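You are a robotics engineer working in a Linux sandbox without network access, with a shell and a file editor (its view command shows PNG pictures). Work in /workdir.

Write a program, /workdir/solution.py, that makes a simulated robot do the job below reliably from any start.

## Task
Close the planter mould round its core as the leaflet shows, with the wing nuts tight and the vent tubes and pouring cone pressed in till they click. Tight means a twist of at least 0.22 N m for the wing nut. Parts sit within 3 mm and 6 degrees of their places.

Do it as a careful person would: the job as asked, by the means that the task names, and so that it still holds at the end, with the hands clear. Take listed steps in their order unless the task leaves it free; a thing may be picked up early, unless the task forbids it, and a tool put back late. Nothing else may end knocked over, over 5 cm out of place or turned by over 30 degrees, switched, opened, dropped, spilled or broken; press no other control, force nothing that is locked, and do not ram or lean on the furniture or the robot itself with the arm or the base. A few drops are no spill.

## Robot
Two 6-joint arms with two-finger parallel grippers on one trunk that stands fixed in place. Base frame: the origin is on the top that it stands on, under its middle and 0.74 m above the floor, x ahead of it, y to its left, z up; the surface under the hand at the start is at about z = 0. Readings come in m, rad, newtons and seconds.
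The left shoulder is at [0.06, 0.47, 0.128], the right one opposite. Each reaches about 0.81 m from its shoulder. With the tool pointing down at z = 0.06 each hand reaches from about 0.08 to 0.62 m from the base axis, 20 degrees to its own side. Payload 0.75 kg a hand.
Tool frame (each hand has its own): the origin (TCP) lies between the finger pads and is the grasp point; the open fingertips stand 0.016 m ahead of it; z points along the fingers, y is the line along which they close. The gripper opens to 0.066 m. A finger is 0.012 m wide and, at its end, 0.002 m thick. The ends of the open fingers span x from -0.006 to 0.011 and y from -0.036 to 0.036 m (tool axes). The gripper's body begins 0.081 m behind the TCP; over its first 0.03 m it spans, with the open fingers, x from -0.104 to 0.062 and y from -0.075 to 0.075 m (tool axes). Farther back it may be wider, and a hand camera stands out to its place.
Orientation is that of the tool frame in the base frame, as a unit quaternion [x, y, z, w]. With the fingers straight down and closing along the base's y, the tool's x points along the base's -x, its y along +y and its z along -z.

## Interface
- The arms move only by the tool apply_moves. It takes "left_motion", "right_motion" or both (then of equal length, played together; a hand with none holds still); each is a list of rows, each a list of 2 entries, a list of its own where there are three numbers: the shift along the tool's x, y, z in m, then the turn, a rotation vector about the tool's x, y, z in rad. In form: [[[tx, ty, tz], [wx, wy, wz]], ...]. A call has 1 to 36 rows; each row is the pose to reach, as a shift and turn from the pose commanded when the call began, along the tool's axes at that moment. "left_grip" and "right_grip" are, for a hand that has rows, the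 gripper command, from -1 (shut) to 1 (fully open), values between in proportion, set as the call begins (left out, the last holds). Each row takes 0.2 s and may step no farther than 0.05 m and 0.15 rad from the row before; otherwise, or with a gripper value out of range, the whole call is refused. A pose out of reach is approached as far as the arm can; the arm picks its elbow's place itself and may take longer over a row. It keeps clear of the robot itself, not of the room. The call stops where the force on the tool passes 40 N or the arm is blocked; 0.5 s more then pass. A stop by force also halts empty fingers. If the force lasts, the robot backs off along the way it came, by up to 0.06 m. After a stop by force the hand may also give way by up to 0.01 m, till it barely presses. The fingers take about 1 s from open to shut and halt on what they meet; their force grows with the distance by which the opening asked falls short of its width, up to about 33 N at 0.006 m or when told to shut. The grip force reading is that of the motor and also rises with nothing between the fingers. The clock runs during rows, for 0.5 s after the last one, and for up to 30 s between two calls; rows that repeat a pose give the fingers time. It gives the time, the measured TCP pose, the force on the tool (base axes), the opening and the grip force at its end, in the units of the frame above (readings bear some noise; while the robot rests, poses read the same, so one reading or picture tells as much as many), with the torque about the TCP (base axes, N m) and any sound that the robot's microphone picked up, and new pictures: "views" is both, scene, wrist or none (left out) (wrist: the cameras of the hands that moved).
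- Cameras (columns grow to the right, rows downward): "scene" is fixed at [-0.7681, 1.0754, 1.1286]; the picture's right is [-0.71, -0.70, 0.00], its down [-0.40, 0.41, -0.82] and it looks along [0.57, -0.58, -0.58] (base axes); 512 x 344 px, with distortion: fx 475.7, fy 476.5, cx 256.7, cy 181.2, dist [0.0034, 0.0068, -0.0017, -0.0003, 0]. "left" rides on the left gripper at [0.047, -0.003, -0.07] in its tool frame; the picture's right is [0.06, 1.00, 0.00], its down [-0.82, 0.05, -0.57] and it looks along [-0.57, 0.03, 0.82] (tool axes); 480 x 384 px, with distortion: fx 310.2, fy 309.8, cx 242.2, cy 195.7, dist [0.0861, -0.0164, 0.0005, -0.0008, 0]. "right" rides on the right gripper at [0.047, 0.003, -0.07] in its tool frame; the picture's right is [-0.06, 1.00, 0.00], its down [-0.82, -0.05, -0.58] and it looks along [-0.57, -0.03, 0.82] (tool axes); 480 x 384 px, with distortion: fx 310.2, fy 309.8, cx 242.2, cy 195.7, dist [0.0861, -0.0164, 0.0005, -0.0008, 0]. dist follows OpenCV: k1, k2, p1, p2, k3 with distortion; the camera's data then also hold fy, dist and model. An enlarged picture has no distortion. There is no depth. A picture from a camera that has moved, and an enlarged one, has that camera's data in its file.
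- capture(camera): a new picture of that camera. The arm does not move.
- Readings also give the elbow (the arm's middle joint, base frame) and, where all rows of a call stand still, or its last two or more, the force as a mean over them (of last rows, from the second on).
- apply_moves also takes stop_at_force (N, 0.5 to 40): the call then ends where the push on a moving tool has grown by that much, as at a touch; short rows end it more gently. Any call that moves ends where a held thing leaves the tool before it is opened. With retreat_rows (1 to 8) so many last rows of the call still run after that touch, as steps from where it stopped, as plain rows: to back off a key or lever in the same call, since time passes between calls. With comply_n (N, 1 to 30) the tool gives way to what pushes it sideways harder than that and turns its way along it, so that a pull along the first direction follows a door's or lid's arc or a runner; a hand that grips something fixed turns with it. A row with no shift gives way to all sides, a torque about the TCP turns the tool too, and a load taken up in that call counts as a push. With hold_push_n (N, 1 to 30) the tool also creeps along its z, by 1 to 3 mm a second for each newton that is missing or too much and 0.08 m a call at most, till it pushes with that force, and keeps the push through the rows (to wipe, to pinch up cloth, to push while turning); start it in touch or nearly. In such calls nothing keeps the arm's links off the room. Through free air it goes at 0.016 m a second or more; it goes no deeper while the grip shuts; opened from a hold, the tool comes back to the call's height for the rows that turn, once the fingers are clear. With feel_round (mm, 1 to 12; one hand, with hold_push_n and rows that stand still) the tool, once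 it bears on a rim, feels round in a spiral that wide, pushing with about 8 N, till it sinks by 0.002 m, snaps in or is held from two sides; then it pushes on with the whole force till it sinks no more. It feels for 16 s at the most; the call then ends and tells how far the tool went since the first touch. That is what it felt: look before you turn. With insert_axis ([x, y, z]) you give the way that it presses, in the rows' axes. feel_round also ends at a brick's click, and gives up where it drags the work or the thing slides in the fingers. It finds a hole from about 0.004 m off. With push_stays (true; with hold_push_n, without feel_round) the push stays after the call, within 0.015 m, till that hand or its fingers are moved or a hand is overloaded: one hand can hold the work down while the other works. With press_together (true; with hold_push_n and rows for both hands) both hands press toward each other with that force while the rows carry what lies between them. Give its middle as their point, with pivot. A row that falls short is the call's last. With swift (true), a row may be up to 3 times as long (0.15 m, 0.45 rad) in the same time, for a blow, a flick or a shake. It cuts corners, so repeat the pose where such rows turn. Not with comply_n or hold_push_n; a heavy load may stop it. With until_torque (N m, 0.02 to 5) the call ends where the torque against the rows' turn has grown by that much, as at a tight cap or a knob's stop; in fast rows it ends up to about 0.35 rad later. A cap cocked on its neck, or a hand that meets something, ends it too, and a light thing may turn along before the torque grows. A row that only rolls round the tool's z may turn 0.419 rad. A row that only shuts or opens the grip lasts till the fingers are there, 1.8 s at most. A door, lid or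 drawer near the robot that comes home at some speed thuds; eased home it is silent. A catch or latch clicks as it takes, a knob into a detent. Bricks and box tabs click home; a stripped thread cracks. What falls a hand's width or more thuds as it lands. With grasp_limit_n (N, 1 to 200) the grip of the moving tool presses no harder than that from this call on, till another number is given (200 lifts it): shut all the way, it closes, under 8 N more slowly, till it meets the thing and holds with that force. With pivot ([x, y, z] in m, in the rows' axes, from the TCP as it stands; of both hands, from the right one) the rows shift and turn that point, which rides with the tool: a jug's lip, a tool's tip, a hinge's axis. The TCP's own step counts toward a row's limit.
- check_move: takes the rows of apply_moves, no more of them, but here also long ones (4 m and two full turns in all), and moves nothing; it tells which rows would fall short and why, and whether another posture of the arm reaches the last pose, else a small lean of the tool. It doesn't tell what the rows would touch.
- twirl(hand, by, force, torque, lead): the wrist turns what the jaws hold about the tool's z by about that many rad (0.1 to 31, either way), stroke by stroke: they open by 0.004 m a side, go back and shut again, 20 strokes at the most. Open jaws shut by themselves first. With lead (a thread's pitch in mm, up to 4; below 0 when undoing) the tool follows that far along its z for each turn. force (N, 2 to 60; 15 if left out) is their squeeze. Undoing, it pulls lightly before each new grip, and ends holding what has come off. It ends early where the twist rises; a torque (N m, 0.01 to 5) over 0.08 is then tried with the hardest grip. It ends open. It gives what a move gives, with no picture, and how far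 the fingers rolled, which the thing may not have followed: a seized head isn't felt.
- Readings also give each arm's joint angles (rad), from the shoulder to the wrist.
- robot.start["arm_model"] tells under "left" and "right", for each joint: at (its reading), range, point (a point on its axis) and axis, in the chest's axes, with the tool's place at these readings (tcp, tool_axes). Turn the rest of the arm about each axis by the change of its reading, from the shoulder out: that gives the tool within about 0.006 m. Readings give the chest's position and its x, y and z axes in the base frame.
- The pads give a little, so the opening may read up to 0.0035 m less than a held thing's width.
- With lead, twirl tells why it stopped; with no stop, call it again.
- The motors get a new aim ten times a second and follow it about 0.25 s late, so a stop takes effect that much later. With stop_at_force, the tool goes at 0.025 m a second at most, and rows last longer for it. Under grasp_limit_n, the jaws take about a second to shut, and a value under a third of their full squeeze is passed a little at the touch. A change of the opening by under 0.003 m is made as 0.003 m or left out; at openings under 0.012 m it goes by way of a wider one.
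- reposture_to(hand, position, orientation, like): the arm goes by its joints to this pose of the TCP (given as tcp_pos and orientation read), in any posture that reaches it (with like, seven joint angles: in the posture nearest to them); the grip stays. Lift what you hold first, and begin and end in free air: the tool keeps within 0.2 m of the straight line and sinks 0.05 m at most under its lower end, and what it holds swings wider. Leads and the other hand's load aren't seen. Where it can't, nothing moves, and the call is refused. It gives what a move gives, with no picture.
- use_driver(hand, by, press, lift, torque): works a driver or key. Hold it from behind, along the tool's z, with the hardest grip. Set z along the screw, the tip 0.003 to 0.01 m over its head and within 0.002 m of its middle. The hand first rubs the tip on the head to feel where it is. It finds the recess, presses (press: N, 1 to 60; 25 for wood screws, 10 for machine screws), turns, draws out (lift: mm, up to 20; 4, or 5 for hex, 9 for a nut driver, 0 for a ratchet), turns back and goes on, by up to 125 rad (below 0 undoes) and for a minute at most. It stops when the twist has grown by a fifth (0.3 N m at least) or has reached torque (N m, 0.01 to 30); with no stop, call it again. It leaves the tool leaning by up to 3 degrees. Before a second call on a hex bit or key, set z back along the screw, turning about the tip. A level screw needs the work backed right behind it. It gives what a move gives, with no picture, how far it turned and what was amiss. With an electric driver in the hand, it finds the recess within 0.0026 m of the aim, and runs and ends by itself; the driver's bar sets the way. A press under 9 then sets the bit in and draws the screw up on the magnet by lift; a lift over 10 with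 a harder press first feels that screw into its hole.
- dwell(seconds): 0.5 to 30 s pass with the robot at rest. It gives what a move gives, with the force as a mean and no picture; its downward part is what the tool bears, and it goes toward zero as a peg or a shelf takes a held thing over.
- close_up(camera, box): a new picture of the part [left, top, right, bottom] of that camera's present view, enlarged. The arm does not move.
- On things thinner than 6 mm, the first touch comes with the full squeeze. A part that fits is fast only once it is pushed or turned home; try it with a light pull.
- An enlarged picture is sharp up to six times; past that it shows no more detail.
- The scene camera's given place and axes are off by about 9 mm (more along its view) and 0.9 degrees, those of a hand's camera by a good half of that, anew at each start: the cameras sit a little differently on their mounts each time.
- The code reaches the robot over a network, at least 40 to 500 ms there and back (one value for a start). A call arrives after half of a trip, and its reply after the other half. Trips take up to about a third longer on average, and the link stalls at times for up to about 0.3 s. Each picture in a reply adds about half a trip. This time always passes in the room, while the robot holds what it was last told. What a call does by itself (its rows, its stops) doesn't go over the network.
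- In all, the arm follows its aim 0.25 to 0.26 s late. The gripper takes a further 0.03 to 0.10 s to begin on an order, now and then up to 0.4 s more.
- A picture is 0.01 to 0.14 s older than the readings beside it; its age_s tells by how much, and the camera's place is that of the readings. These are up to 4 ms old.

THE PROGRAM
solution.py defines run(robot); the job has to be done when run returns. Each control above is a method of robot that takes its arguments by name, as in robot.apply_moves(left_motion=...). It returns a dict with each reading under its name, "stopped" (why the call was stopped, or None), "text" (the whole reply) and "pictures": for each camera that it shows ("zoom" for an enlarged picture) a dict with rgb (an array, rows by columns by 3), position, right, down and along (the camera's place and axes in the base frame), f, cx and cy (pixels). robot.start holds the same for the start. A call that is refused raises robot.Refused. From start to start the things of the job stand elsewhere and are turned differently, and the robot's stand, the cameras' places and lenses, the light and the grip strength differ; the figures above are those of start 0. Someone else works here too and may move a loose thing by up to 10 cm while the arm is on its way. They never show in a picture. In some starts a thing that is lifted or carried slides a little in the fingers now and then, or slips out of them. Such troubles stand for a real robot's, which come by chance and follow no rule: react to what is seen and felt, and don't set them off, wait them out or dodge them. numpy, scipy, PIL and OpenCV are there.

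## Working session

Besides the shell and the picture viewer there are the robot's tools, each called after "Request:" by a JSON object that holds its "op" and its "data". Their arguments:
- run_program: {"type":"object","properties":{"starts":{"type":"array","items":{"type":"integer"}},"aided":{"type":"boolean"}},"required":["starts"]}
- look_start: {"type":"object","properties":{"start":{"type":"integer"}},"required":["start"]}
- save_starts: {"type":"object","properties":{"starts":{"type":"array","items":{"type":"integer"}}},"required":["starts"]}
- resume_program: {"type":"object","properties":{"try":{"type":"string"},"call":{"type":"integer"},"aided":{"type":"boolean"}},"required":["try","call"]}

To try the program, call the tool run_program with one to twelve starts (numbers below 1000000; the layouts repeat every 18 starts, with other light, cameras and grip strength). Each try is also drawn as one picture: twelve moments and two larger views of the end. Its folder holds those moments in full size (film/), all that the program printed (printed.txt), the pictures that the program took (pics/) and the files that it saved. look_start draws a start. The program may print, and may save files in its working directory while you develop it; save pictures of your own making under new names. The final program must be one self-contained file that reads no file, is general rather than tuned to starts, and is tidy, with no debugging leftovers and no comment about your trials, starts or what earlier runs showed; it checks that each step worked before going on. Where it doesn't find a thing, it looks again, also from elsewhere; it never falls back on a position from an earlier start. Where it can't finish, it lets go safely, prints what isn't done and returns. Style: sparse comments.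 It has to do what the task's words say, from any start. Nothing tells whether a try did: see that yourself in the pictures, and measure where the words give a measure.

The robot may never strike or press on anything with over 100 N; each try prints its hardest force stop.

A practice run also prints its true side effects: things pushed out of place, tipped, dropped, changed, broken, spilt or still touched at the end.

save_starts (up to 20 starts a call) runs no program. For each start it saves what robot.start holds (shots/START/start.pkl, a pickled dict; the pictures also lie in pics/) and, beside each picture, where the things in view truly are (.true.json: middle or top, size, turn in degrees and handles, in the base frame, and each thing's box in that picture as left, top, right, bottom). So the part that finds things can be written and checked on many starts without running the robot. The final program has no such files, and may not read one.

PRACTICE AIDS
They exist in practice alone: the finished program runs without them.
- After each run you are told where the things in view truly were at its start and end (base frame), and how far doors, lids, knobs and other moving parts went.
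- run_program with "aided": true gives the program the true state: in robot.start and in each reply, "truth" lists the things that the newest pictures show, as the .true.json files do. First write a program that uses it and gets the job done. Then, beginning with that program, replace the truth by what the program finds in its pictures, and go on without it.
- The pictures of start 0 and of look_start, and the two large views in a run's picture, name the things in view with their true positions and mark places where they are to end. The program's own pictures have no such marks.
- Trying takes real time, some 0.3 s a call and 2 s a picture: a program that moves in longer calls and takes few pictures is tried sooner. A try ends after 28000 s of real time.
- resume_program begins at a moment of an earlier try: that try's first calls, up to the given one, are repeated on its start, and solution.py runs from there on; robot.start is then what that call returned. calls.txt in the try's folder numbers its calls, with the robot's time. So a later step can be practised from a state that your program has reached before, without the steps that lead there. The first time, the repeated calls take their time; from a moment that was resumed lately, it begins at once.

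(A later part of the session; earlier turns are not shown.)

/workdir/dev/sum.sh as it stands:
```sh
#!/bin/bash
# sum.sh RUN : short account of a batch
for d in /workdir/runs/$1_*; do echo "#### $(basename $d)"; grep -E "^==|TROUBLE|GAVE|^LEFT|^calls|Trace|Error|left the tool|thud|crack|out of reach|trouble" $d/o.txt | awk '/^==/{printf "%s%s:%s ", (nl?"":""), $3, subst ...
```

Request:
{"op": "run_program", "data": {"starts": [18,20,39,40,24,25,45,28,30,31,32,35], "aided": true}}

```text
start 18: the program ran to its end; ended at 1796 s after 887 calls; force stops 0; side effects: none; picture: runs/044_start18/film.png
truly, at the start (base frame, m): mould plate middle [0.176, 0.083, 0.063], turned 97.0 degrees; mould core middle [0.387, 0.102, 0.035], turned -165.0 degrees; mould quarter middle [0.243, 0.255, 0.045], turned -94.0 degrees; mould quarter middle [0.389, 0.212, 0.045], turned -67.0 degrees; flange clip middle [0.321, 0.456, 0.047], turned 102.0 degrees; mould quarter middle [0.065, 0.297, 0.045], turned 167.0 degrees; flange clip middle [0.372, 0.467, 0.047], turned 102.0 degrees; mould quarter middle [0.402, 0.336, 0.045], turned -165.0 degrees; flange clip middle [0.423, 0.478, 0.047], turned 102.0 degrees; mould lid middle [0.17, -0.159, 0.015], turned -101.0 degrees; vent tube middle [0.209, -0.327, 0.007], turned 79.0 degrees; wing nut middle [0.284, -0.429, 0.009], turned -66.0 degrees; wing nut middle [0.459, -0.168, 0.009], turned -155.0 degrees; vent tube middle [0.172, -0.299, 0.007], turned -30.0 degrees; wing nut middle [0.095, -0.312, 0.009], turned 49.0 degrees; vent tube middle [0.472, 0.008, 0.007], turned -124.0 degrees
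truly, at the end (base frame, m): mould plate middle [0.176, 0.082, 0.063], turned 97.0 degrees; mould core middle [0.176, 0.082, 0.058], turned 147.0 degrees; mould quarter middle [0.224, 0.044, 0.063], turned -38.0 degrees; flange clip middle [0.095, 0.073, 0.06], turned -174.0 degrees; mould quarter middle [0.139, 0.034, 0.063], turned -128.0 degrees; flange clip middle [0.186, 0.0, 0.06], turned -83.0 degrees; mould quarter middle [0.128, 0.119, 0.063], turned 143.0 degrees; flange clip middle [0.258, 0.091, 0.06], turned 7.0 degrees; mould quarter middle [0.213, 0.13, 0.063], turned 52.0 degrees; flange clip middle [0.165, 0.164, 0.06], turned 96.0 degrees; mould lid middle [0.177, 0.081, 0.123], turned -83.0 degrees; wing nut middle [0.25, 0.024, 0.128], turned 147.0 degrees; vent tube middle [0.171, 0.124, 0.135], turned 24.0 degrees; wing nut middle [0.102, 0.139, 0.128], turned 16.0 degrees; vent tube middle [0.182, 0.039, 0.134], turned -58.0 degrees; wing nut middle [0.118, 0.007, 0.128], turned 143.0 degrees

start 20: the program ran to its end; ended at 1859 s after 892 calls; force stops 0; side effects: none; picture: runs/044_start20/film.png
truly, at the start (base frame, m): mould plate middle [0.287, 0.007, 0.063], turned 180.0 degrees; mould core middle [0.461, -0.077, 0.035], turned 121.0 degrees; mould quarter middle [0.381, 0.21, 0.045], turned -9.0 degrees; flange clip middle [0.228, 0.402, 0.047], turned 105.0 degrees; mould quarter middle [0.59, 0.389, 0.045], turned 169.0 degrees; flange clip middle [0.279, 0.415, 0.047], turned 105.0 degrees; mould quarter middle [0.101, 0.143, 0.045], turned -170.0 degrees; flange clip middle [0.329, 0.429, 0.047], turned 105.0 degrees; mould quarter middle [0.271, 0.214, 0.045], turned 42.0 degrees; flange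 clip middle [0.379, 0.442, 0.047], turned 105.0 degrees; mould lid middle [0.286, -0.197, 0.015], turned -88.0 degrees; wing nut middle [0.1, -0.267, 0.009], turned 35.0 degrees; vent tube middle [0.494, 0.031, 0.006], turned -87.0 degrees; wing nut middle [0.341, -0.316, 0.009], turned 101.0 degrees; vent tube middle [0.163, -0.224, 0.007], turned 97.0 degrees; wing nut middle [0.338, -0.377, 0.009], turned 58.0 degrees
truly, at the end (base frame, m): mould plate middle [0.287, 0.007, 0.063], turned 180.0 degrees; mould core middle [0.287, 0.007, 0.058], turned 151.0 degrees; mould quarter middle [0.33, -0.036, 0.063], turned -45.0 degrees; flange clip middle [0.287, -0.076, 0.06], turned -92.0 degrees; mould quarter middle [0.244, -0.036, 0.063], turned -135.0 degrees; flange clip middle [0.369, 0.006, 0.06], turned -1.0 degrees; mould quarter middle [0.33, 0.05, 0.063], turned 45.0 degrees; flange clip middle [0.286, 0.089, 0.06], turned 90.0 degrees; mould quarter middle [0.244, 0.05, 0.063], turned 135.0 degrees; flange clip middle [0.204, 0.007, 0.06], turned 179.0 degrees; mould lid middle [0.288, 0.006, 0.123], turned -90.0 degrees; wing nut middle [0.354, -0.059, 0.128], turned 128.0 degrees; vent tube middle [0.245, 0.006, 0.134], turned 153.0 degrees; wing nut middle [0.354, 0.073, 0.128], turned 169.0 degrees; vent tube middle [0.288, 0.049, 0.134], turned 51.0 degrees; wing nut middle [0.221, -0.059, 0.128], turned 87.0 degrees

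start 39: the program ran to its end; ended at 1839 s after 923 calls; force stops 0; side effects: none; picture: runs/044_start39/film.png
truly, at the start (base frame, m): mould plate middle [0.285, 0.02, 0.063], turned 167.0 degrees; mould core middle [0.47, -0.034, 0.035], turned -32.0 degrees; mould quarter middle [0.231, 0.222, 0.045], turned -58.0 degrees; mould quarter middle [0.022, 0.331, 0.045], turned 49.0 degrees; flange clip middle [0.305, 0.392, 0.047], turned 95.0 degrees; mould quarter middle [0.408, 0.23, 0.045], turned -45.0 degrees; flange clip middle [0.356, 0.396, 0.047], turned 95.0 degrees; mould quarter middle [0.597, 0.331, 0.045], turned -50.0 degrees; flange clip middle [0.408, 0.401, 0.047], turned 95.0 degrees; mould lid middle [0.152, -0.24, 0.015], turned 31.0 degrees; wing nut middle [0.51, -0.267, 0.009], turned -19.0 degrees; vent tube middle [0.332, -0.348, 0.007], turned 136.0 degrees; wing nut middle [0.327, -0.147, 0.009], turned -90.0 degrees; vent tube middle [0.309, -0.265, 0.007], turned -132.0 degrees; wing nut middle [0.517, -0.101, 0.009], turned 174.0 degrees; wing nut middle [0.2, -0.397, 0.009], turned 60.0 degrees
truly, at the end (base frame, m): mould plate middle [0.285, 0.02, 0.063], turned 167.0 degrees; mould core middle [0.285, 0.021, 0.058], turned -3.0 degrees; mould quarter middle [0.318, -0.031, 0.063], turned -59.0 degrees; flange clip middle [0.266, -0.06, 0.06], turned -100.0 degrees; mould quarter middle [0.233, -0.012, 0.063], turned -148.0 degrees; flange clip middle [0.366, 0.001, 0.06], turned -13.0 degrees; mould quarter middle [0.253, 0.072, 0.063], turned 122.0 degrees; flange clip middle [0.304, 0.101, 0.06], turned 78.0 degrees; mould quarter middle [0.337, 0.053, 0.063], turned 32.0 degrees;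 flange clip middle [0.204, 0.039, 0.06], turned 165.0 degrees; mould lid middle [0.286, 0.02, 0.123], turned 77.0 degrees; wing nut middle [0.335, -0.059, 0.128], turned 155.0 degrees; wing nut middle [0.205, -0.029, 0.128], turned 82.0 degrees; vent tube middle [0.295, 0.062, 0.134], turned -9.0 degrees; wing nut middle [0.235, 0.1, 0.128], turned 16.0 degrees; vent tube middle [0.276, -0.022, 0.135], turned -82.0 degrees

start 40: the program ran to its end; ended at 2010 s after 894 calls; force stops 0; side effects: none; picture: runs/044_start40/film.png
truly, at the start (base frame, m): mould plate middle [0.213, 0.003, 0.063], turned -65.0 degrees; mould core middle [0.446, 0.121, 0.035], turned 13.0 degrees; mould quarter middle [0.299, 0.276, 0.045], turned -113.0 degrees; flange clip middle [0.333, 0.433, 0.047], turned 73.0 degrees; mould quarter middle [0.107, 0.262, 0.045], turned -21.0 degrees; flange clip middle [0.383, 0.418, 0.047], turned 73.0 degrees; mould quarter middle [0.464, 0.21, 0.045], turned 80.0 degrees; flange clip middle [0.433, 0.404, 0.047], turned 73.0 degrees; mould quarter middle [0.493, 0.298, 0.045], turned -97.0 degrees; flange clip middle [0.483, 0.389, 0.047], turned 73.0 degrees; mould lid middle [0.293, -0.244, 0.015], turned -91.0 degrees; wing nut middle [0.595, -0.357, 0.009], turned 173.0 degrees; vent tube middle [0.46, -0.215, 0.007], turned -95.0 degrees; wing nut middle [0.531, -0.371, 0.009], turned 1.0 degrees; vent tube middle [0.475, 0.063, 0.007], turned -33.0 degrees; vent tube middle [0.506, -0.201, 0.007], turned -170.0 degrees
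truly, at the end (base frame, m): mould plate middle [0.212, 0.003, 0.063], turned -65.0 degrees; mould core middle [0.212, 0.002, 0.058], turned 10.0 degrees; mould quarter middle [0.155, 0.023, 0.063], turned 159.0 degrees; flange clip middle [0.247, -0.073, 0.06], turned -64.0 degrees; mould quarter middle [0.191, -0.054, 0.063], turned -111.0 degrees; flange clip middle [0.137, -0.032, 0.06], turned -154.0 degrees; mould quarter middle [0.233, 0.059, 0.063], turned 70.0 degrees; flange clip middle [0.178, 0.077, 0.06], turned 115.0 degrees; mould quarter middle [0.269, -0.019, 0.063], turned -20.0 degrees; flange clip middle [0.287, 0.037, 0.06], turned 27.0 degrees; mould lid middle [0.212, 0.003, 0.123], turned -65.0 degrees; wing nut middle [0.3, -0.03, 0.128], turned -167.0 degrees; vent tube middle [0.194, 0.042, 0.134], turned 66.0 degrees; wing nut middle [0.18, -0.086, 0.128], turned 55.0 degrees; vent tube middle [0.252, 0.02, 0.134], turned 47.0 degrees; wing nut middle [0.124, 0.035, 0.128], turned 149.0 degrees

start 24: the program ran to its end; ended at 1537 s after 811 calls; force stops 0; side effects: none; picture: runs/044_start24/film.png
truly, at the start (base frame, m): mould plate middle [0.246, 0.035, 0.063], turned 85.0 degrees; mould core middle [0.447, 0.062, 0.035], turned 159.0 degrees; mould quarter middle [0.224, 0.216, 0.045], turned 111.0 degrees; mould quarter middle [0.247, 0.481, 0.045], turned 92.0 degrees; flange clip middle [0.28, 0.386, 0.047], turned 94.0 degrees; mould quarter middle [0.438, 0.163, 0.045], turned 99.0 degrees; flange clip middle [0.332, 0.389, 0.047], turned 94.0 degrees; mould quarter middle [0.412, 0.265, 0.045], turned 74.0 degrees; flange clip middle [0.383, 0.393, 0.047], turned 94.0 degrees; mould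 lid middle [0.256, -0.195, 0.015], turned -104.0 degrees; wing nut middle [0.123, -0.346, 0.009], turned -131.0 degrees; vent tube middle [0.432, -0.473, 0.007], turned 14.0 degrees; wing nut middle [0.178, -0.386, 0.009], turned 96.0 degrees; vent tube middle [0.418, -0.043, 0.007], turned 131.0 degrees; wing nut middle [0.249, -0.443, 0.009], turned 34.0 degrees; vent tube middle [0.264, -0.321, 0.007], turned -151.0 degrees
truly, at the end (base frame, m): mould plate middle [0.245, 0.034, 0.063], turned 85.0 degrees; mould core middle [0.244, 0.034, 0.058], turned -155.0 degrees; mould quarter middle [0.205, 0.081, 0.063], turned 129.0 degrees; flange clip middle [0.162, 0.041, 0.06], turned 176.0 degrees; mould quarter middle [0.198, -0.005, 0.063], turned -140.0 degrees; flange clip middle [0.252, 0.117, 0.06], turned 89.0 degrees; mould quarter middle [0.284, -0.013, 0.063], turned -50.0 degrees; flange clip middle [0.238, -0.049, 0.06], turned -96.0 degrees; mould quarter middle [0.291, 0.074, 0.063], turned 40.0 degrees; flange clip middle [0.327, 0.027, 0.06], turned -5.0 degrees; mould lid middle [0.244, 0.035, 0.123], turned -95.0 degrees; wing nut middle [0.317, 0.095, 0.128], turned -95.0 degrees; vent tube middle [0.24, -0.008, 0.134], turned -99.0 degrees; wing nut middle [0.173, -0.026, 0.128], turned 68.0 degrees; vent tube middle [0.201, 0.039, 0.134], turned -163.0 degrees; wing nut middle [0.184, 0.106, 0.128], turned 109.0 degrees

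start 25: the program ran to its end; ended at 1165 s after 552 calls; force stops 0; side effects: none; picture: runs/044_start25/film.png
truly, at the start (base frame, m): mould plate middle [0.306, 0.022, 0.063], turned -93.0 degrees; mould core middle [0.475, 0.021, 0.035], turned 66.0 degrees; mould quarter middle [0.265, 0.212, 0.045], turned 163.0 degrees; flange clip middle [0.261, 0.436, 0.047], turned 91.0 degrees; mould quarter middle [0.148, 0.206, 0.045], turned -46.0 degrees; flange clip middle [0.313, 0.437, 0.047], turned 91.0 degrees; mould quarter middle [0.383, 0.224, 0.045], turned 168.0 degrees; flange clip middle [0.365, 0.438, 0.047], turned 91.0 degrees; mould quarter middle [0.541, 0.327, 0.045], turned -71.0 degrees; flange clip middle [0.417, 0.438, 0.047], turned 91.0 degrees; mould lid middle [0.279, -0.194, 0.015], turned -80.0 degrees; wing nut middle [0.14, -0.08, 0.009], turned 119.0 degrees; vent tube middle [0.456, -0.131, 0.007], turned -80.0 degrees; wing nut middle [0.306, -0.392, 0.009], turned 147.0 degrees; vent tube middle [0.364, -0.33, 0.007], turned -149.0 degrees; wing nut middle [0.072, -0.193, 0.009], turned -135.0 degrees
truly, at the end (base frame, m): mould plate middle [0.306, 0.021, 0.063], turned -93.0 degrees; mould core middle [0.306, 0.021, 0.058], turned 11.0 degrees; mould quarter middle [0.347, -0.024, 0.063], turned -49.0 degrees; flange clip middle [0.301, -0.06, 0.06], turned -97.0 degrees; mould quarter middle [0.351, 0.062, 0.063], turned 42.0 degrees; flange clip middle [0.389, 0.017, 0.06], turned -3.0 degrees; mould quarter middle [0.265, 0.067, 0.063], turned 131.0 degrees; flange clip middle [0.311, 0.104, 0.06], turned 83.0 degrees; mould quarter middle [0.26, -0.019, 0.063], turned -137.0 degrees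; flange clip middle [0.223, 0.026, 0.06], turned 177.0 degrees; mould lid middle [0.307, 0.023, 0.123], turned -93.0 degrees; wing nut middle [0.243, 0.092, 0.128], turned 28.0 degrees; vent tube middle [0.456, -0.131, 0.007], turned -80.0 degrees; wing nut middle [0.236, -0.041, 0.128], turned 74.0 degrees; vent tube middle [0.364, -0.33, 0.007], turned -149.0 degrees; wing nut middle [0.368, -0.049, 0.128], turned -175.0 degrees

start 45: the program ran to its end; ended at 1497 s after 690 calls; force stops 0; side effects: none; picture: runs/044_start45/film.png
truly, at the start (base frame, m): mould plate middle [0.239, 0.093, 0.063], turned -175.0 degrees; mould core middle [0.488, -0.07, 0.035], turned 117.0 degrees; mould quarter middle [0.269, 0.251, 0.045], turned 97.0 degrees; flange clip middle [0.262, 0.46, 0.047], turned 102.0 degrees; mould quarter middle [0.093, 0.329, 0.045], turned 61.0 degrees; flange clip middle [0.312, 0.471, 0.047], turned 102.0 degrees; mould quarter middle [0.432, 0.239, 0.045], turned -27.0 degrees; flange clip middle [0.363, 0.482, 0.047], turned 102.0 degrees; mould quarter middle [0.442, 0.378, 0.045], turned 78.0 degrees; flange clip middle [0.414, 0.493, 0.047], turned 102.0 degrees; mould lid middle [0.173, -0.121, 0.015], turned -87.0 degrees; wing nut middle [0.27, -0.307, 0.009], turned 169.0 degrees; vent tube middle [0.376, -0.448, 0.007], turned 141.0 degrees; wing nut middle [0.487, -0.423, 0.009], turned -142.0 degrees; vent tube middle [0.462, -0.195, 0.007], turned 94.0 degrees; wing nut middle [0.199, -0.343, 0.009], turned -51.0 degrees
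truly, at the end (base frame, m): mould plate middle [0.239, 0.095, 0.063], turned -175.0 degrees; mould core middle [0.239, 0.094, 0.058], turned 150.0 degrees; mould quarter middle [0.278, 0.142, 0.063], turned 50.0 degrees; flange clip middle [0.247, 0.013, 0.06], turned -83.0 degrees; flange clip middle [0.156, 0.086, 0.06], turned -174.0 degrees; mould quarter middle [0.2, 0.048, 0.063], turned -129.0 degrees; mould quarter middle [0.286, 0.056, 0.063], turned -40.0 degrees; mould lid middle [0.24, 0.094, 0.123], turned -85.0 degrees; wing nut middle [0.167, 0.155, 0.128], turned 113.0 degrees; wing nut middle [0.311, 0.035, 0.128], turned -178.0 degrees; vent tube middle [0.462, -0.195, 0.007], turned 94.0 degrees; wing nut middle [0.299, 0.167, 0.128], turned 161.0 degrees; vent tube middle [0.31, -0.017, 0.007], turned 88.0 degrees; wing nut middle [0.178, 0.023, 0.128], turned 144.0 degrees; vent tube middle [0.244, 0.051, 0.134], turned -103.0 degrees; pouring cone middle [0.529, -0.333, 0.028], turned 63.0 degrees
Could not clear the hands: the right arm was stopped on its way.

start 28: the program ran to its end; ended at 1640 s after 835 calls; force stops 0; side effects: none; picture: runs/044_start28/film.png
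truly, at the start (base frame, m): mould plate middle [0.303, 0.091, 0.063], turned -93.0 degrees; mould core middle [0.498, 0.084, 0.035], turned -90.0 degrees; mould quarter middle [0.251, 0.281, 0.045], turned 157.0 degrees; flange clip middle [0.283, 0.416, 0.047], turned 120.0 degrees; mould quarter middle [0.107, 0.153, 0.045], turned -5.0 degrees; flange clip middle [0.329, 0.442, 0.047], turned 120.0 degrees; mould quarter middle [0.426, 0.257, 0.045], turned 99.0 degrees; flange clip middle [0.374, 0.468, 0.047], turned 120.0 degrees; mould quarter middle [0.604, 0.383, 0.045], turned 38.0 degrees; flange clip middle [0.419, 0.494, 0.047], turned 120.0 degrees; mould lid middle [0.13, -0.148, 0.015], turned -99.0 degrees; wing nut middle [0.295, -0.305, 0.009], turned 105.0 degrees; vent tube middle [0.512, -0.213, 0.007], turned 159.0 degrees; vent tube middle [0.265, -0.383, 0.007], turned -124.0 degrees; wing nut middle [0.606, -0.219, 0.009], turned -54.0 degrees; vent tube middle [0.501, -0.01, 0.007], turned 179.0 degrees
truly, at the end (base frame, m): mould plate middle [0.301, 0.089, 0.063], turned -91.0 degrees; mould core middle [0.301, 0.089, 0.058], turned -122.0 degrees; mould quarter middle [0.259, 0.133, 0.063], turned 134.0 degrees; flange clip middle [0.303, 0.171, 0.06], turned 84.0 degrees; mould quarter middle [0.345, 0.131, 0.063], turned 44.0 degrees; flange clip middle [0.218, 0.091, 0.06], turned 178.0 degrees; mould quarter middle [0.257, 0.047, 0.063], turned -136.0 degrees; flange clip middle [0.383, 0.087, 0.06], turned -1.0 degrees; mould quarter middle [0.343, 0.045, 0.063], turned -47.0 degrees; mould lid middle [0.302, 0.088, 0.123], turned -91.0 degrees; wing nut middle [0.369, 0.154, 0.128], turned -179.0 degrees; vent tube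 middle [0.302, 0.131, 0.134], turned -51.0 degrees; wing nut middle [0.236, 0.156, 0.128], turned 80.0 degrees; wing nut middle [0.366, 0.021, 0.128], turned 171.0 degrees; vent tube middle [0.345, 0.087, 0.134], turned -59.0 degrees; wing nut middle [0.233, 0.023, 0.128], turned 71.0 degrees

start 30: the program ran to its end; ended at 1728 s after 858 calls; force stops 0; side effects: none; picture: runs/044_start30/film.png
truly, at the start (base frame, m): mould plate middle [0.237, 0.136, 0.063], turned -52.0 degrees; mould core middle [0.5, 0.087, 0.035], turned 88.0 degrees; mould quarter middle [0.369, 0.572, 0.045], turned 74.0 degrees; flange clip middle [0.252, 0.443, 0.047], turned 90.0 degrees; mould quarter middle [0.376, 0.355, 0.045], turned 55.0 degrees; flange clip middle [0.304, 0.443, 0.047], turned 90.0 degrees; mould quarter middle [0.447, 0.217, 0.045], turned 163.0 degrees; flange clip middle [0.356, 0.443, 0.047], turned 90.0 degrees; mould quarter middle [0.492, 0.428, 0.045], turned -15.0 degrees; flange clip middle [0.408, 0.443, 0.047], turned 90.0 degrees; mould lid middle [0.281, -0.194, 0.015], turned -80.0 degrees; wing nut middle [0.054, -0.146, 0.009], turned -72.0 degrees; vent tube middle [0.486, -0.196, 0.007], turned -28.0 degrees; wing nut middle [0.132, -0.245, 0.009], turned 26.0 degrees; vent tube middle [0.349, -0.449, 0.007], turned 71.0 degrees; wing nut middle [0.459, -0.024, 0.009], turned 119.0 degrees
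truly, at the end (base frame, m): mould plate middle [0.232, 0.116, 0.063], turned -46.0 degrees; mould core middle [0.232, 0.116, 0.058], turned 37.0 degrees; mould quarter middle [0.231, 0.056, 0.063], turned -91.0 degrees; flange clip middle [0.172, 0.06, 0.06], turned -135.0 degrees; mould quarter middle [0.233, 0.177, 0.063], turned 88.0 degrees; flange clip middle [0.289, 0.056, 0.06], turned -46.0 degrees; mould quarter middle [0.171, 0.118, 0.063], turned 179.0 degrees; flange clip middle [0.174, 0.177, 0.06], turned 134.0 degrees; mould quarter middle [0.293, 0.115, 0.063], turned -2.0 degrees; flange clip middle [0.292, 0.173, 0.06], turned 46.0 degrees; mould lid middle [0.233, 0.117, 0.123], turned -136.0 degrees; wing nut middle [0.234, 0.21, 0.128], turned -178.0 degrees; vent tube middle [0.202, 0.087, 0.135], turned -151.0 degrees; wing nut middle [0.326, 0.114, 0.128], turned -87.0 degrees; vent tube middle [0.262, 0.086, 0.134], turned -58.0 degrees; wing nut middle [0.138, 0.118, 0.128], turned 65.0 degrees

start 31: the program ran to its end; ended at 1631 s after 755 calls; force stops 0; side effects: none; picture: runs/044_start31/film.png
truly, at the start (base frame, m): mould plate middle [0.384, 0.026, 0.063], turned -102.0 degrees; mould core middle [0.57, 0.276, 0.035], turned -109.0 degrees; mould quarter middle [0.276, 0.221, 0.045], turned -95.0 degrees; flange clip middle [0.272, 0.391, 0.047], turned 115.0 degrees; mould quarter middle [0.149, 0.135, 0.045], turned -152.0 degrees; flange clip middle [0.319, 0.413, 0.047], turned 115.0 degrees; mould quarter middle [0.415, 0.213, 0.045], turned 87.0 degrees; flange clip middle [0.366, 0.434, 0.047], turned 115.0 degrees; mould quarter middle [0.432, 0.293, 0.045], turned 87.0 degrees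; flange clip middle [0.414, 0.456, 0.047], turned 115.0 degrees; mould lid middle [0.27, -0.217, 0.015], turned -90.0 degrees; vent tube middle [0.377, -0.158, 0.007], turned -99.0 degrees; wing nut middle [0.086, -0.323, 0.009], turned 142.0 degrees; vent tube middle [0.476, -0.252, 0.007], turned 109.0 degrees; wing nut middle [0.506, -0.378, 0.009], turned -122.0 degrees; vent tube middle [0.158, -0.231, 0.007], turned -4.0 degrees
truly, at the end (base frame, m): mould plate middle [0.384, 0.027, 0.063], turned -102.0 degrees; mould core middle [0.384, 0.027, 0.058], turned -148.0 degrees; mould quarter middle [0.435, 0.059, 0.063], turned 33.0 degrees; flange clip middle [0.402, 0.108, 0.06], turned 79.0 degrees; mould quarter middle [0.417, -0.024, 0.063], turned -58.0 degrees; flange clip middle [0.366, -0.053, 0.06], turned -99.0 degrees; mould quarter middle [0.351, 0.078, 0.063], turned 123.0 degrees; flange clip middle [0.302, 0.044, 0.06], turned 168.0 degrees; mould quarter middle [0.332, -0.006, 0.063], turned -147.0 degrees; mould lid middle [0.384, 0.027, 0.123], turned -12.0 degrees; wing nut middle [0.463, 0.078, 0.128], turned 155.0 degrees; vent tube middle [0.392, 0.069, 0.134], turned 102.0 degrees; wing nut middle [0.333, 0.106, 0.128], turned 70.0 degrees; vent tube middle [0.426, 0.019, 0.134], turned 27.0 degrees; wing nut middle [0.434, -0.052, 0.128], turned 176.0 degrees; vent tube middle [0.342, 0.036, 0.134], turned -169.0 degrees

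start 32: the program ran to its end; ended at 3547 s after 1481 calls; force stops 0; side effects: pm vent0 is still touched; picture: runs/044_start32/film.png
truly, at the start (base frame, m): mould plate middle [0.31, 0.008, 0.063], turned -90.0 degrees; mould core middle [0.5, 0.069, 0.035], turned 166.0 degrees; mould quarter middle [0.344, 0.51, 0.045], turned 125.0 degrees; flange clip middle [0.247, 0.384, 0.047], turned 90.0 degrees; mould quarter middle [0.335, 0.284, 0.045], turned 125.0 degrees; flange clip middle [0.299, 0.384, 0.047], turned 90.0 degrees; mould quarter middle [0.445, 0.174, 0.045], turned -114.0 degrees; flange clip middle [0.351, 0.384, 0.047], turned 90.0 degrees; mould quarter middle [0.525, 0.322, 0.045], turned 26.0 degrees; flange clip middle [0.403, 0.384, 0.047], turned 90.0 degrees; mould lid middle [0.265, -0.198, 0.015], turned -94.0 degrees; vent tube middle [0.438, 0.05, 0.007], turned 73.0 degrees; wing nut middle [0.419, -0.5, 0.009], turned 51.0 degrees; vent tube middle [0.319, -0.478, 0.007], turned 73.0 degrees; wing nut middle [0.262, -0.471, 0.009], turned -113.0 degrees; vent tube middle [0.49, -0.059, 0.007], turned 48.0 degrees
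truly, at the end (base frame, m): mould plate middle [0.31, 0.008, 0.063], turned -90.0 degrees; mould core middle [0.31, 0.008, 0.058], turned 138.0 degrees; mould quarter middle [0.353, 0.052, 0.063], turned 44.0 degrees; flange clip middle [0.392, 0.007, 0.06], turned -3.0 degrees; mould quarter middle [0.267, 0.052, 0.063], turned 135.0 degrees; flange clip middle [0.227, 0.009, 0.06], turned 180.0 degrees; mould quarter middle [0.267, -0.035, 0.063], turned -135.0 degrees; flange clip middle [0.215, 0.148, 0.018], turned -90.0 degrees; mould quarter middle [0.353, -0.035, 0.063], turned -45.0 degrees; flange clip middle [0.31, -0.074, 0.06], turned -92.0 degrees; mould lid middle [0.311, 0.008, 0.123], turned -90.0 degrees; wing nut middle [0.377, 0.074, 0.128], turned 160.0 degrees; vent tube middle [0.285, 0.01, 0.147], turned -168.0 degrees; vent tube middle [0.311, -0.035, 0.134], turned -85.0 degrees; wing nut middle [0.244, 0.075, 0.128], turned 5.0 degrees; vent tube middle [0.49, -0.059, 0.007], turned 48.0 degrees

start 35: the program ran to its end; ended at 1536 s after 741 calls; force stops 0; side effects: none; picture: runs/044_start35/film.png
truly, at the start (base frame, m): mould plate middle [0.249, 0.049, 0.063], turned -86.0 degrees; mould core middle [0.44, -0.029, 0.035], turned 115.0 degrees; mould quarter middle [0.175, 0.257, 0.045], turned -83.0 degrees; flange clip middle [0.214, 0.448, 0.047], turned 110.0 degrees; mould quarter middle [0.25, 0.345, 0.045], turned 84.0 degrees; flange clip middle [0.263, 0.466, 0.047], turned 110.0 degrees; mould quarter middle [0.334, 0.221, 0.045], turned 106.0 degrees; flange clip middle [0.312, 0.484, 0.047], turned 110.0 degrees; mould quarter middle [0.494, 0.393, 0.045], turned 121.0 degrees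; flange clip middle [0.361, 0.501, 0.047], turned 110.0 degrees; mould lid middle [0.232, -0.164, 0.015], turned -96.0 degrees; wing nut middle [0.025, -0.147, 0.009], turned -84.0 degrees; vent tube middle [0.266, -0.375, 0.007], turned 27.0 degrees; wing nut middle [0.237, -0.304, 0.009], turned 100.0 degrees; vent tube middle [0.194, -0.319, 0.007], turned 74.0 degrees; wing nut middle [0.265, -0.467, 0.009], turned 27.0 degrees
truly, at the end (base frame, m): mould plate middle [0.249, 0.049, 0.063], turned -86.0 degrees; mould core middle [0.249, 0.05, 0.058], turned 152.0 degrees; mould quarter middle [0.208, 0.004, 0.063], turned -131.0 degrees; flange clip middle [0.255, -0.032, 0.06], turned -86.0 degrees; mould quarter middle [0.295, 0.01, 0.063], turned -42.0 degrees; flange clip middle [0.166, 0.044, 0.06], turned -178.0 degrees; mould quarter middle [0.203, 0.089, 0.063], turned 139.0 degrees; flange clip middle [0.242, 0.132, 0.06], turned 96.0 degrees; mould quarter middle [0.288, 0.096, 0.063], turned 49.0 degrees; mould lid middle [0.249, 0.049, 0.123], turned -86.0 degrees; wing nut middle [0.32, -0.012, 0.128], turned -168.0 degrees; vent tube middle [0.246, 0.092, 0.134], turned 88.0 degrees; wing nut middle [0.187, -0.022, 0.128], turned 83.0 degrees; vent tube middle [0.253, 0.006, 0.134], turned -101.0 degrees; wing nut middle [0.31, 0.12, 0.128], turned 173.0 degrees; vent tube middle [0.206, 0.046, 0.134], turned 137.0 degrees
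```

```bash
cd /workdir && dev/sum.sh 044 | cut -c1-330
```

```text
#### 044_start18
0:122 1:163 2:208 3:256 4:286 5:324 6:388 7:434 8:506 9:545 
  TROUBLE a lid went missing
9:559 10:617 11:768 12:971 13:1130 14:1322 
  TROUBLE a vent tube did not sit right
14:1389 15:1441 16:1532 17:1631 18:1739 
LEFT []
calls 887 sim 1796 wall 2078 in calls 1938 cpu 79
#### 044_start20
   [29 apply_moves]  left hand out of reach, approached as far as the arm can: row 11 (row 11: the arm can't t
0:128 1:177 2:213 3:249 4:291 5:373 6:430 7:490 8:541 9:605 10:635 11:802 12:965 13:1141 14:1321 15:1390 16:1494 17:1605 18:1790 
  TROUBLE the fingers did not get round a pouring cone
18:1807 
LEFT []
calls 892 sim 1859 wall 2137 in calls 2004 cpu 82
#### 044_start24
0:123 
  TROUBLE a core went missing
0:138 1:178 2:210 3:251 4:281 5:314 6:349 7:397 8:434 9:479 10:515 11:673 12:823 13:995 14:1171 15:1246 16:1319 17:1391 18:1475 
LEFT []
calls 811 sim 1537 wall 1821 in calls 1698 cpu 74
#### 044_start25
0:130 1:174 2:210 3:259 4:298 5:336 6:390 7:443 8:506 9:555 10:586 11:729 
  TROUBLE a wing nut went missing
11:791 12:964 13:1123 
  TROUBLE a wing nut lies where it cannot be taken
13:1136 
  TROUBLE a wing nut lies where it cannot be taken
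13:1139 
  TROUBLE a wing nut lies where it cannot be taken
13:1143 
  TROUBLE a wing nut lies where it cannot be taken
13:1147 
  TROUBLE a wing nut lies where it cannot be taken
13:1150 
  TROUBLE a wing nut lies where it cannot be taken
13:1154 
  TROUBLE a wing nut lies where it cannot be taken
13:1158 
  TROUBLE a wing nut lies where it cannot be taken
13:1162 
  TROUBLE a wing nut lies where it cannot be taken
      2 Traceback (most recent call last):
    self.note("TROUBLE", trouble)
    if capped.n>capped.most or self.robot.time>capped.time: raise RuntimeError('dev cap')
RuntimeError: dev cap
calls 552 sim 1165 wall 1366 in calls 1249 cpu 66
#### 044_start28
0:119 1:156 2:187 3:224 4:259 5:295 6:332 7:374 8:405 9:467 10:498 11:651 12:816 13:964 14:1141 15:1214 
   [621 apply_moves] stopped in row 6 (right hand): the held thing left the tool; the commanded pose is now th
  TROUBLE a vent tube went missing
15:1250 
  TROUBLE a vent tube did not sit right
15:1342 16:1365 17:1471 18:1563 
LEFT []
calls 835 sim 1640 wall 1890 in calls 1777 cpu 75
#### 044_start30
0:126 1:169 2:200 3:232 4:268 5:312 6:354 7:400 8:437 9:481 
   [298 apply_moves] stopped in row 5 (right hand): the held thing left the tool; the commanded pose is now th
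  TROUBLE a lid went missing
9:497 10:541 11:707 12:881 13:1068 14:1259 15:1338 16:1419 17:1558 18:1638 
  TROUBLE the mould was not where it had been
18:1696 
LEFT []
calls 858 sim 1728 wall 2046 in calls 1911 cpu 86
#### 044_start31
0:124 1:171 2:200 3:259 4:298 5:354 6:408 7:450 8:491 9:558 10:591 11:739 12:891 13:1039 14:1208 15:1295 16:1370 17:1467 
   [719 apply_moves]  left hand out of reach, approached as far as the arm can: row 1 (row 1: the arm can't ta
18:1560 
LEFT []
calls 755 sim 1631 wall 1979 in calls 1852 cpu 70
#### 044_start32
0:143 1:194 2:233 3:274 4:329 5:382 
  TROUBLE a clip did not sit right
5:442 
  TROUBLE the clip did not go in
1:608 2:612 3:616 4:620 5:631 
  TROUBLE the clip did not go in
1:800 2:805 3:808 4:813 5:824 
  TROUBLE the clip did not go in
1:1022 2:1027 3:1030 4:1035 5:1047 
  TROUBLE the clip did not go in
1:1228 2:1233 3:1236 4:1241 5:1252 
  TROUBLE the clip did not go in
1:1421 2:1426 3:1430 4:1433 5:1444 
  TROUBLE the clip did not go in
1:1634 2:1639 3:1643 4:1646 5:1659 
  TROUBLE the clip did not go in
1:1839 2:1845 3:1849 4:1852 5:1865 
  TROUBLE the clip did not go in
1:2056 2:2061 3:2064 4:2069 5:2081 6:2229 7:2266 8:2335 9:2433 10:2478 11:2651 12:2818 13:2997 14:3229 15:3300 16:3359 
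  TROUBLE the vent tube did not go in
      2 Traceback (most recent call last):
    self.note("TROUBLE", trouble)
    if capped.n>capped.most or self.robot.time>capped.time: raise RuntimeError('dev cap')
RuntimeError: dev cap
calls 1481 sim 3547 wall 4396 in calls 4222 cpu 126
#### 044_start35
0:125 1:174 2:217 3:259 4:295 5:330 6:370 7:404 8:448 9:489 10:533 11:689 12:846 13:1007 14:1187 15:1260 16:1331 17:1396 18:1479 
LEFT []
calls 741 sim 1536 wall 1785 in calls 1655 cpu 77
#### 044_start39
0:126 1:176 2:217 
  TROUBLE the fingers did not get round a quarter
2:231 3:261 4:308 5:394 6:443 7:485 8:533 9:597 10:650 11:814 12:1056 13:1224 14:1460 15:1526 16:1602 17:1687 18:1775 
   [918 apply_moves]  right hand out of reach, approached as far as the arm can: row 1 (row 1: the arm can't t
LEFT []
calls 923 sim 1839 wall 2038 in calls 1894 cpu 89
#### 044_start40
0:147 1:198 2:237 3:270 4:309 5:352 6:448 7:488 8:530 9:598 10:637 11:792 12:968 13:1142 14:1338 15:1406 
  TROUBLE a vent tube went missing
15:1438 16:1535 17:1650 18:1751 
  TROUBLE a pouring cone went missing
18:1762 
  TROUBLE a pouring cone went missing
18:1778 
  TROUBLE a pouring cone went missing
18:1793 
  TROUBLE a pouring cone went missing
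18:1815 
  TROUBLE a pouring cone went missing
18:1874 
  TROUBLE a pouring cone went missing
18:1932 
  TROUBLE a pouring cone went missing
18:1948 
  TROUBLE a pouring cone went missing
GAVE UP a pouring cone went missing
LEFT [('pouring cone', 1)]
calls 894 sim 2010 wall 2139 in calls 1987 cpu 109
#### 044_start45
0:133 
   [78 apply_moves] stopped in row 5 (right hand): the held thing left the tool; the commanded pose is now the
  TROUBLE a core went missing
0:175 1:246 2:289 3:326 4:362 5:399 6:433 7:474 8:510 9:607 10:645 11:807 12:987 13:1141 
   [534 apply_moves] stopped in row 7 (right hand): the held thing left the tool; the commanded pose is now th
  TROUBLE a wing nut went missing
13:1159 14:1345 15:1429 
  TROUBLE the vent tube sits too crookedly in the fingers
      2   trouble in recover the right arm was stopped on its way
GAVE UP the vent tube sits too crookedly in the fingers
   [676 apply_moves]  right hand out of reach, approached as far as the arm can: row 3 (row 3: joint 3, 5 at i
   [678 apply_moves]  right hand out of reach, approached as far as the arm can: row 2 (row 2: joint 3, 5 at i
   [680 apply_moves]  right hand out of reach, approached as far as the arm can: row 2 (row 2: joint 3, 5 at i
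  trouble in recover the right arm was stopped on its way
   [682 apply_moves]  right hand out of reach, approached as far as the arm can: row 2 (row 2: joint 3, 5 at i
   [684 apply_moves]  right hand out of reach, approached as far as the arm can: row 2 (row 2: joint 5 at its 
  trouble in recover the right arm was stopped on its way
   [688 apply_moves]  right hand out of reach, approached as far as the arm can: row 1 (row 1: joint 3, 5 at i
LEFT [('vent tube', 3), ('pouring cone', 1)]
calls 690 sim 1497 wall 1695 in calls 1574 cpu 62
```

```bash
cd /workdir; ls; wc -l src/*.py; ls runs | tail -20; nproc; free -g
```

```text
ck
dev
pics
runs
shots
solution.py
src
src_old
start0
tmp
   199 src/a_geom.py
   174 src/b_vision.py
   226 src/c_parts.py
   231 src/d_arm.py
   106 src/e_fit.py
   191 src/f_plan.py
   157 src/g_find.py
   182 src/h_hands.py
   150 src/i_start.py
   273 src/j_carry.py
   367 src/k_build.py
  2256 total
043_start21
043_start22
043_start23
043_start26
043_start27
043_start31
043_start33
043_start34
044_start18
044_start20
044_start24
044_start25
044_start28
044_start30
044_start31
044_start32
044_start35
044_start39
044_start40
044_start45
2
               total        used        free      shared  buff/cache   available
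Mem:               3           0           3           0           0           3
Swap:              0           0           0
```

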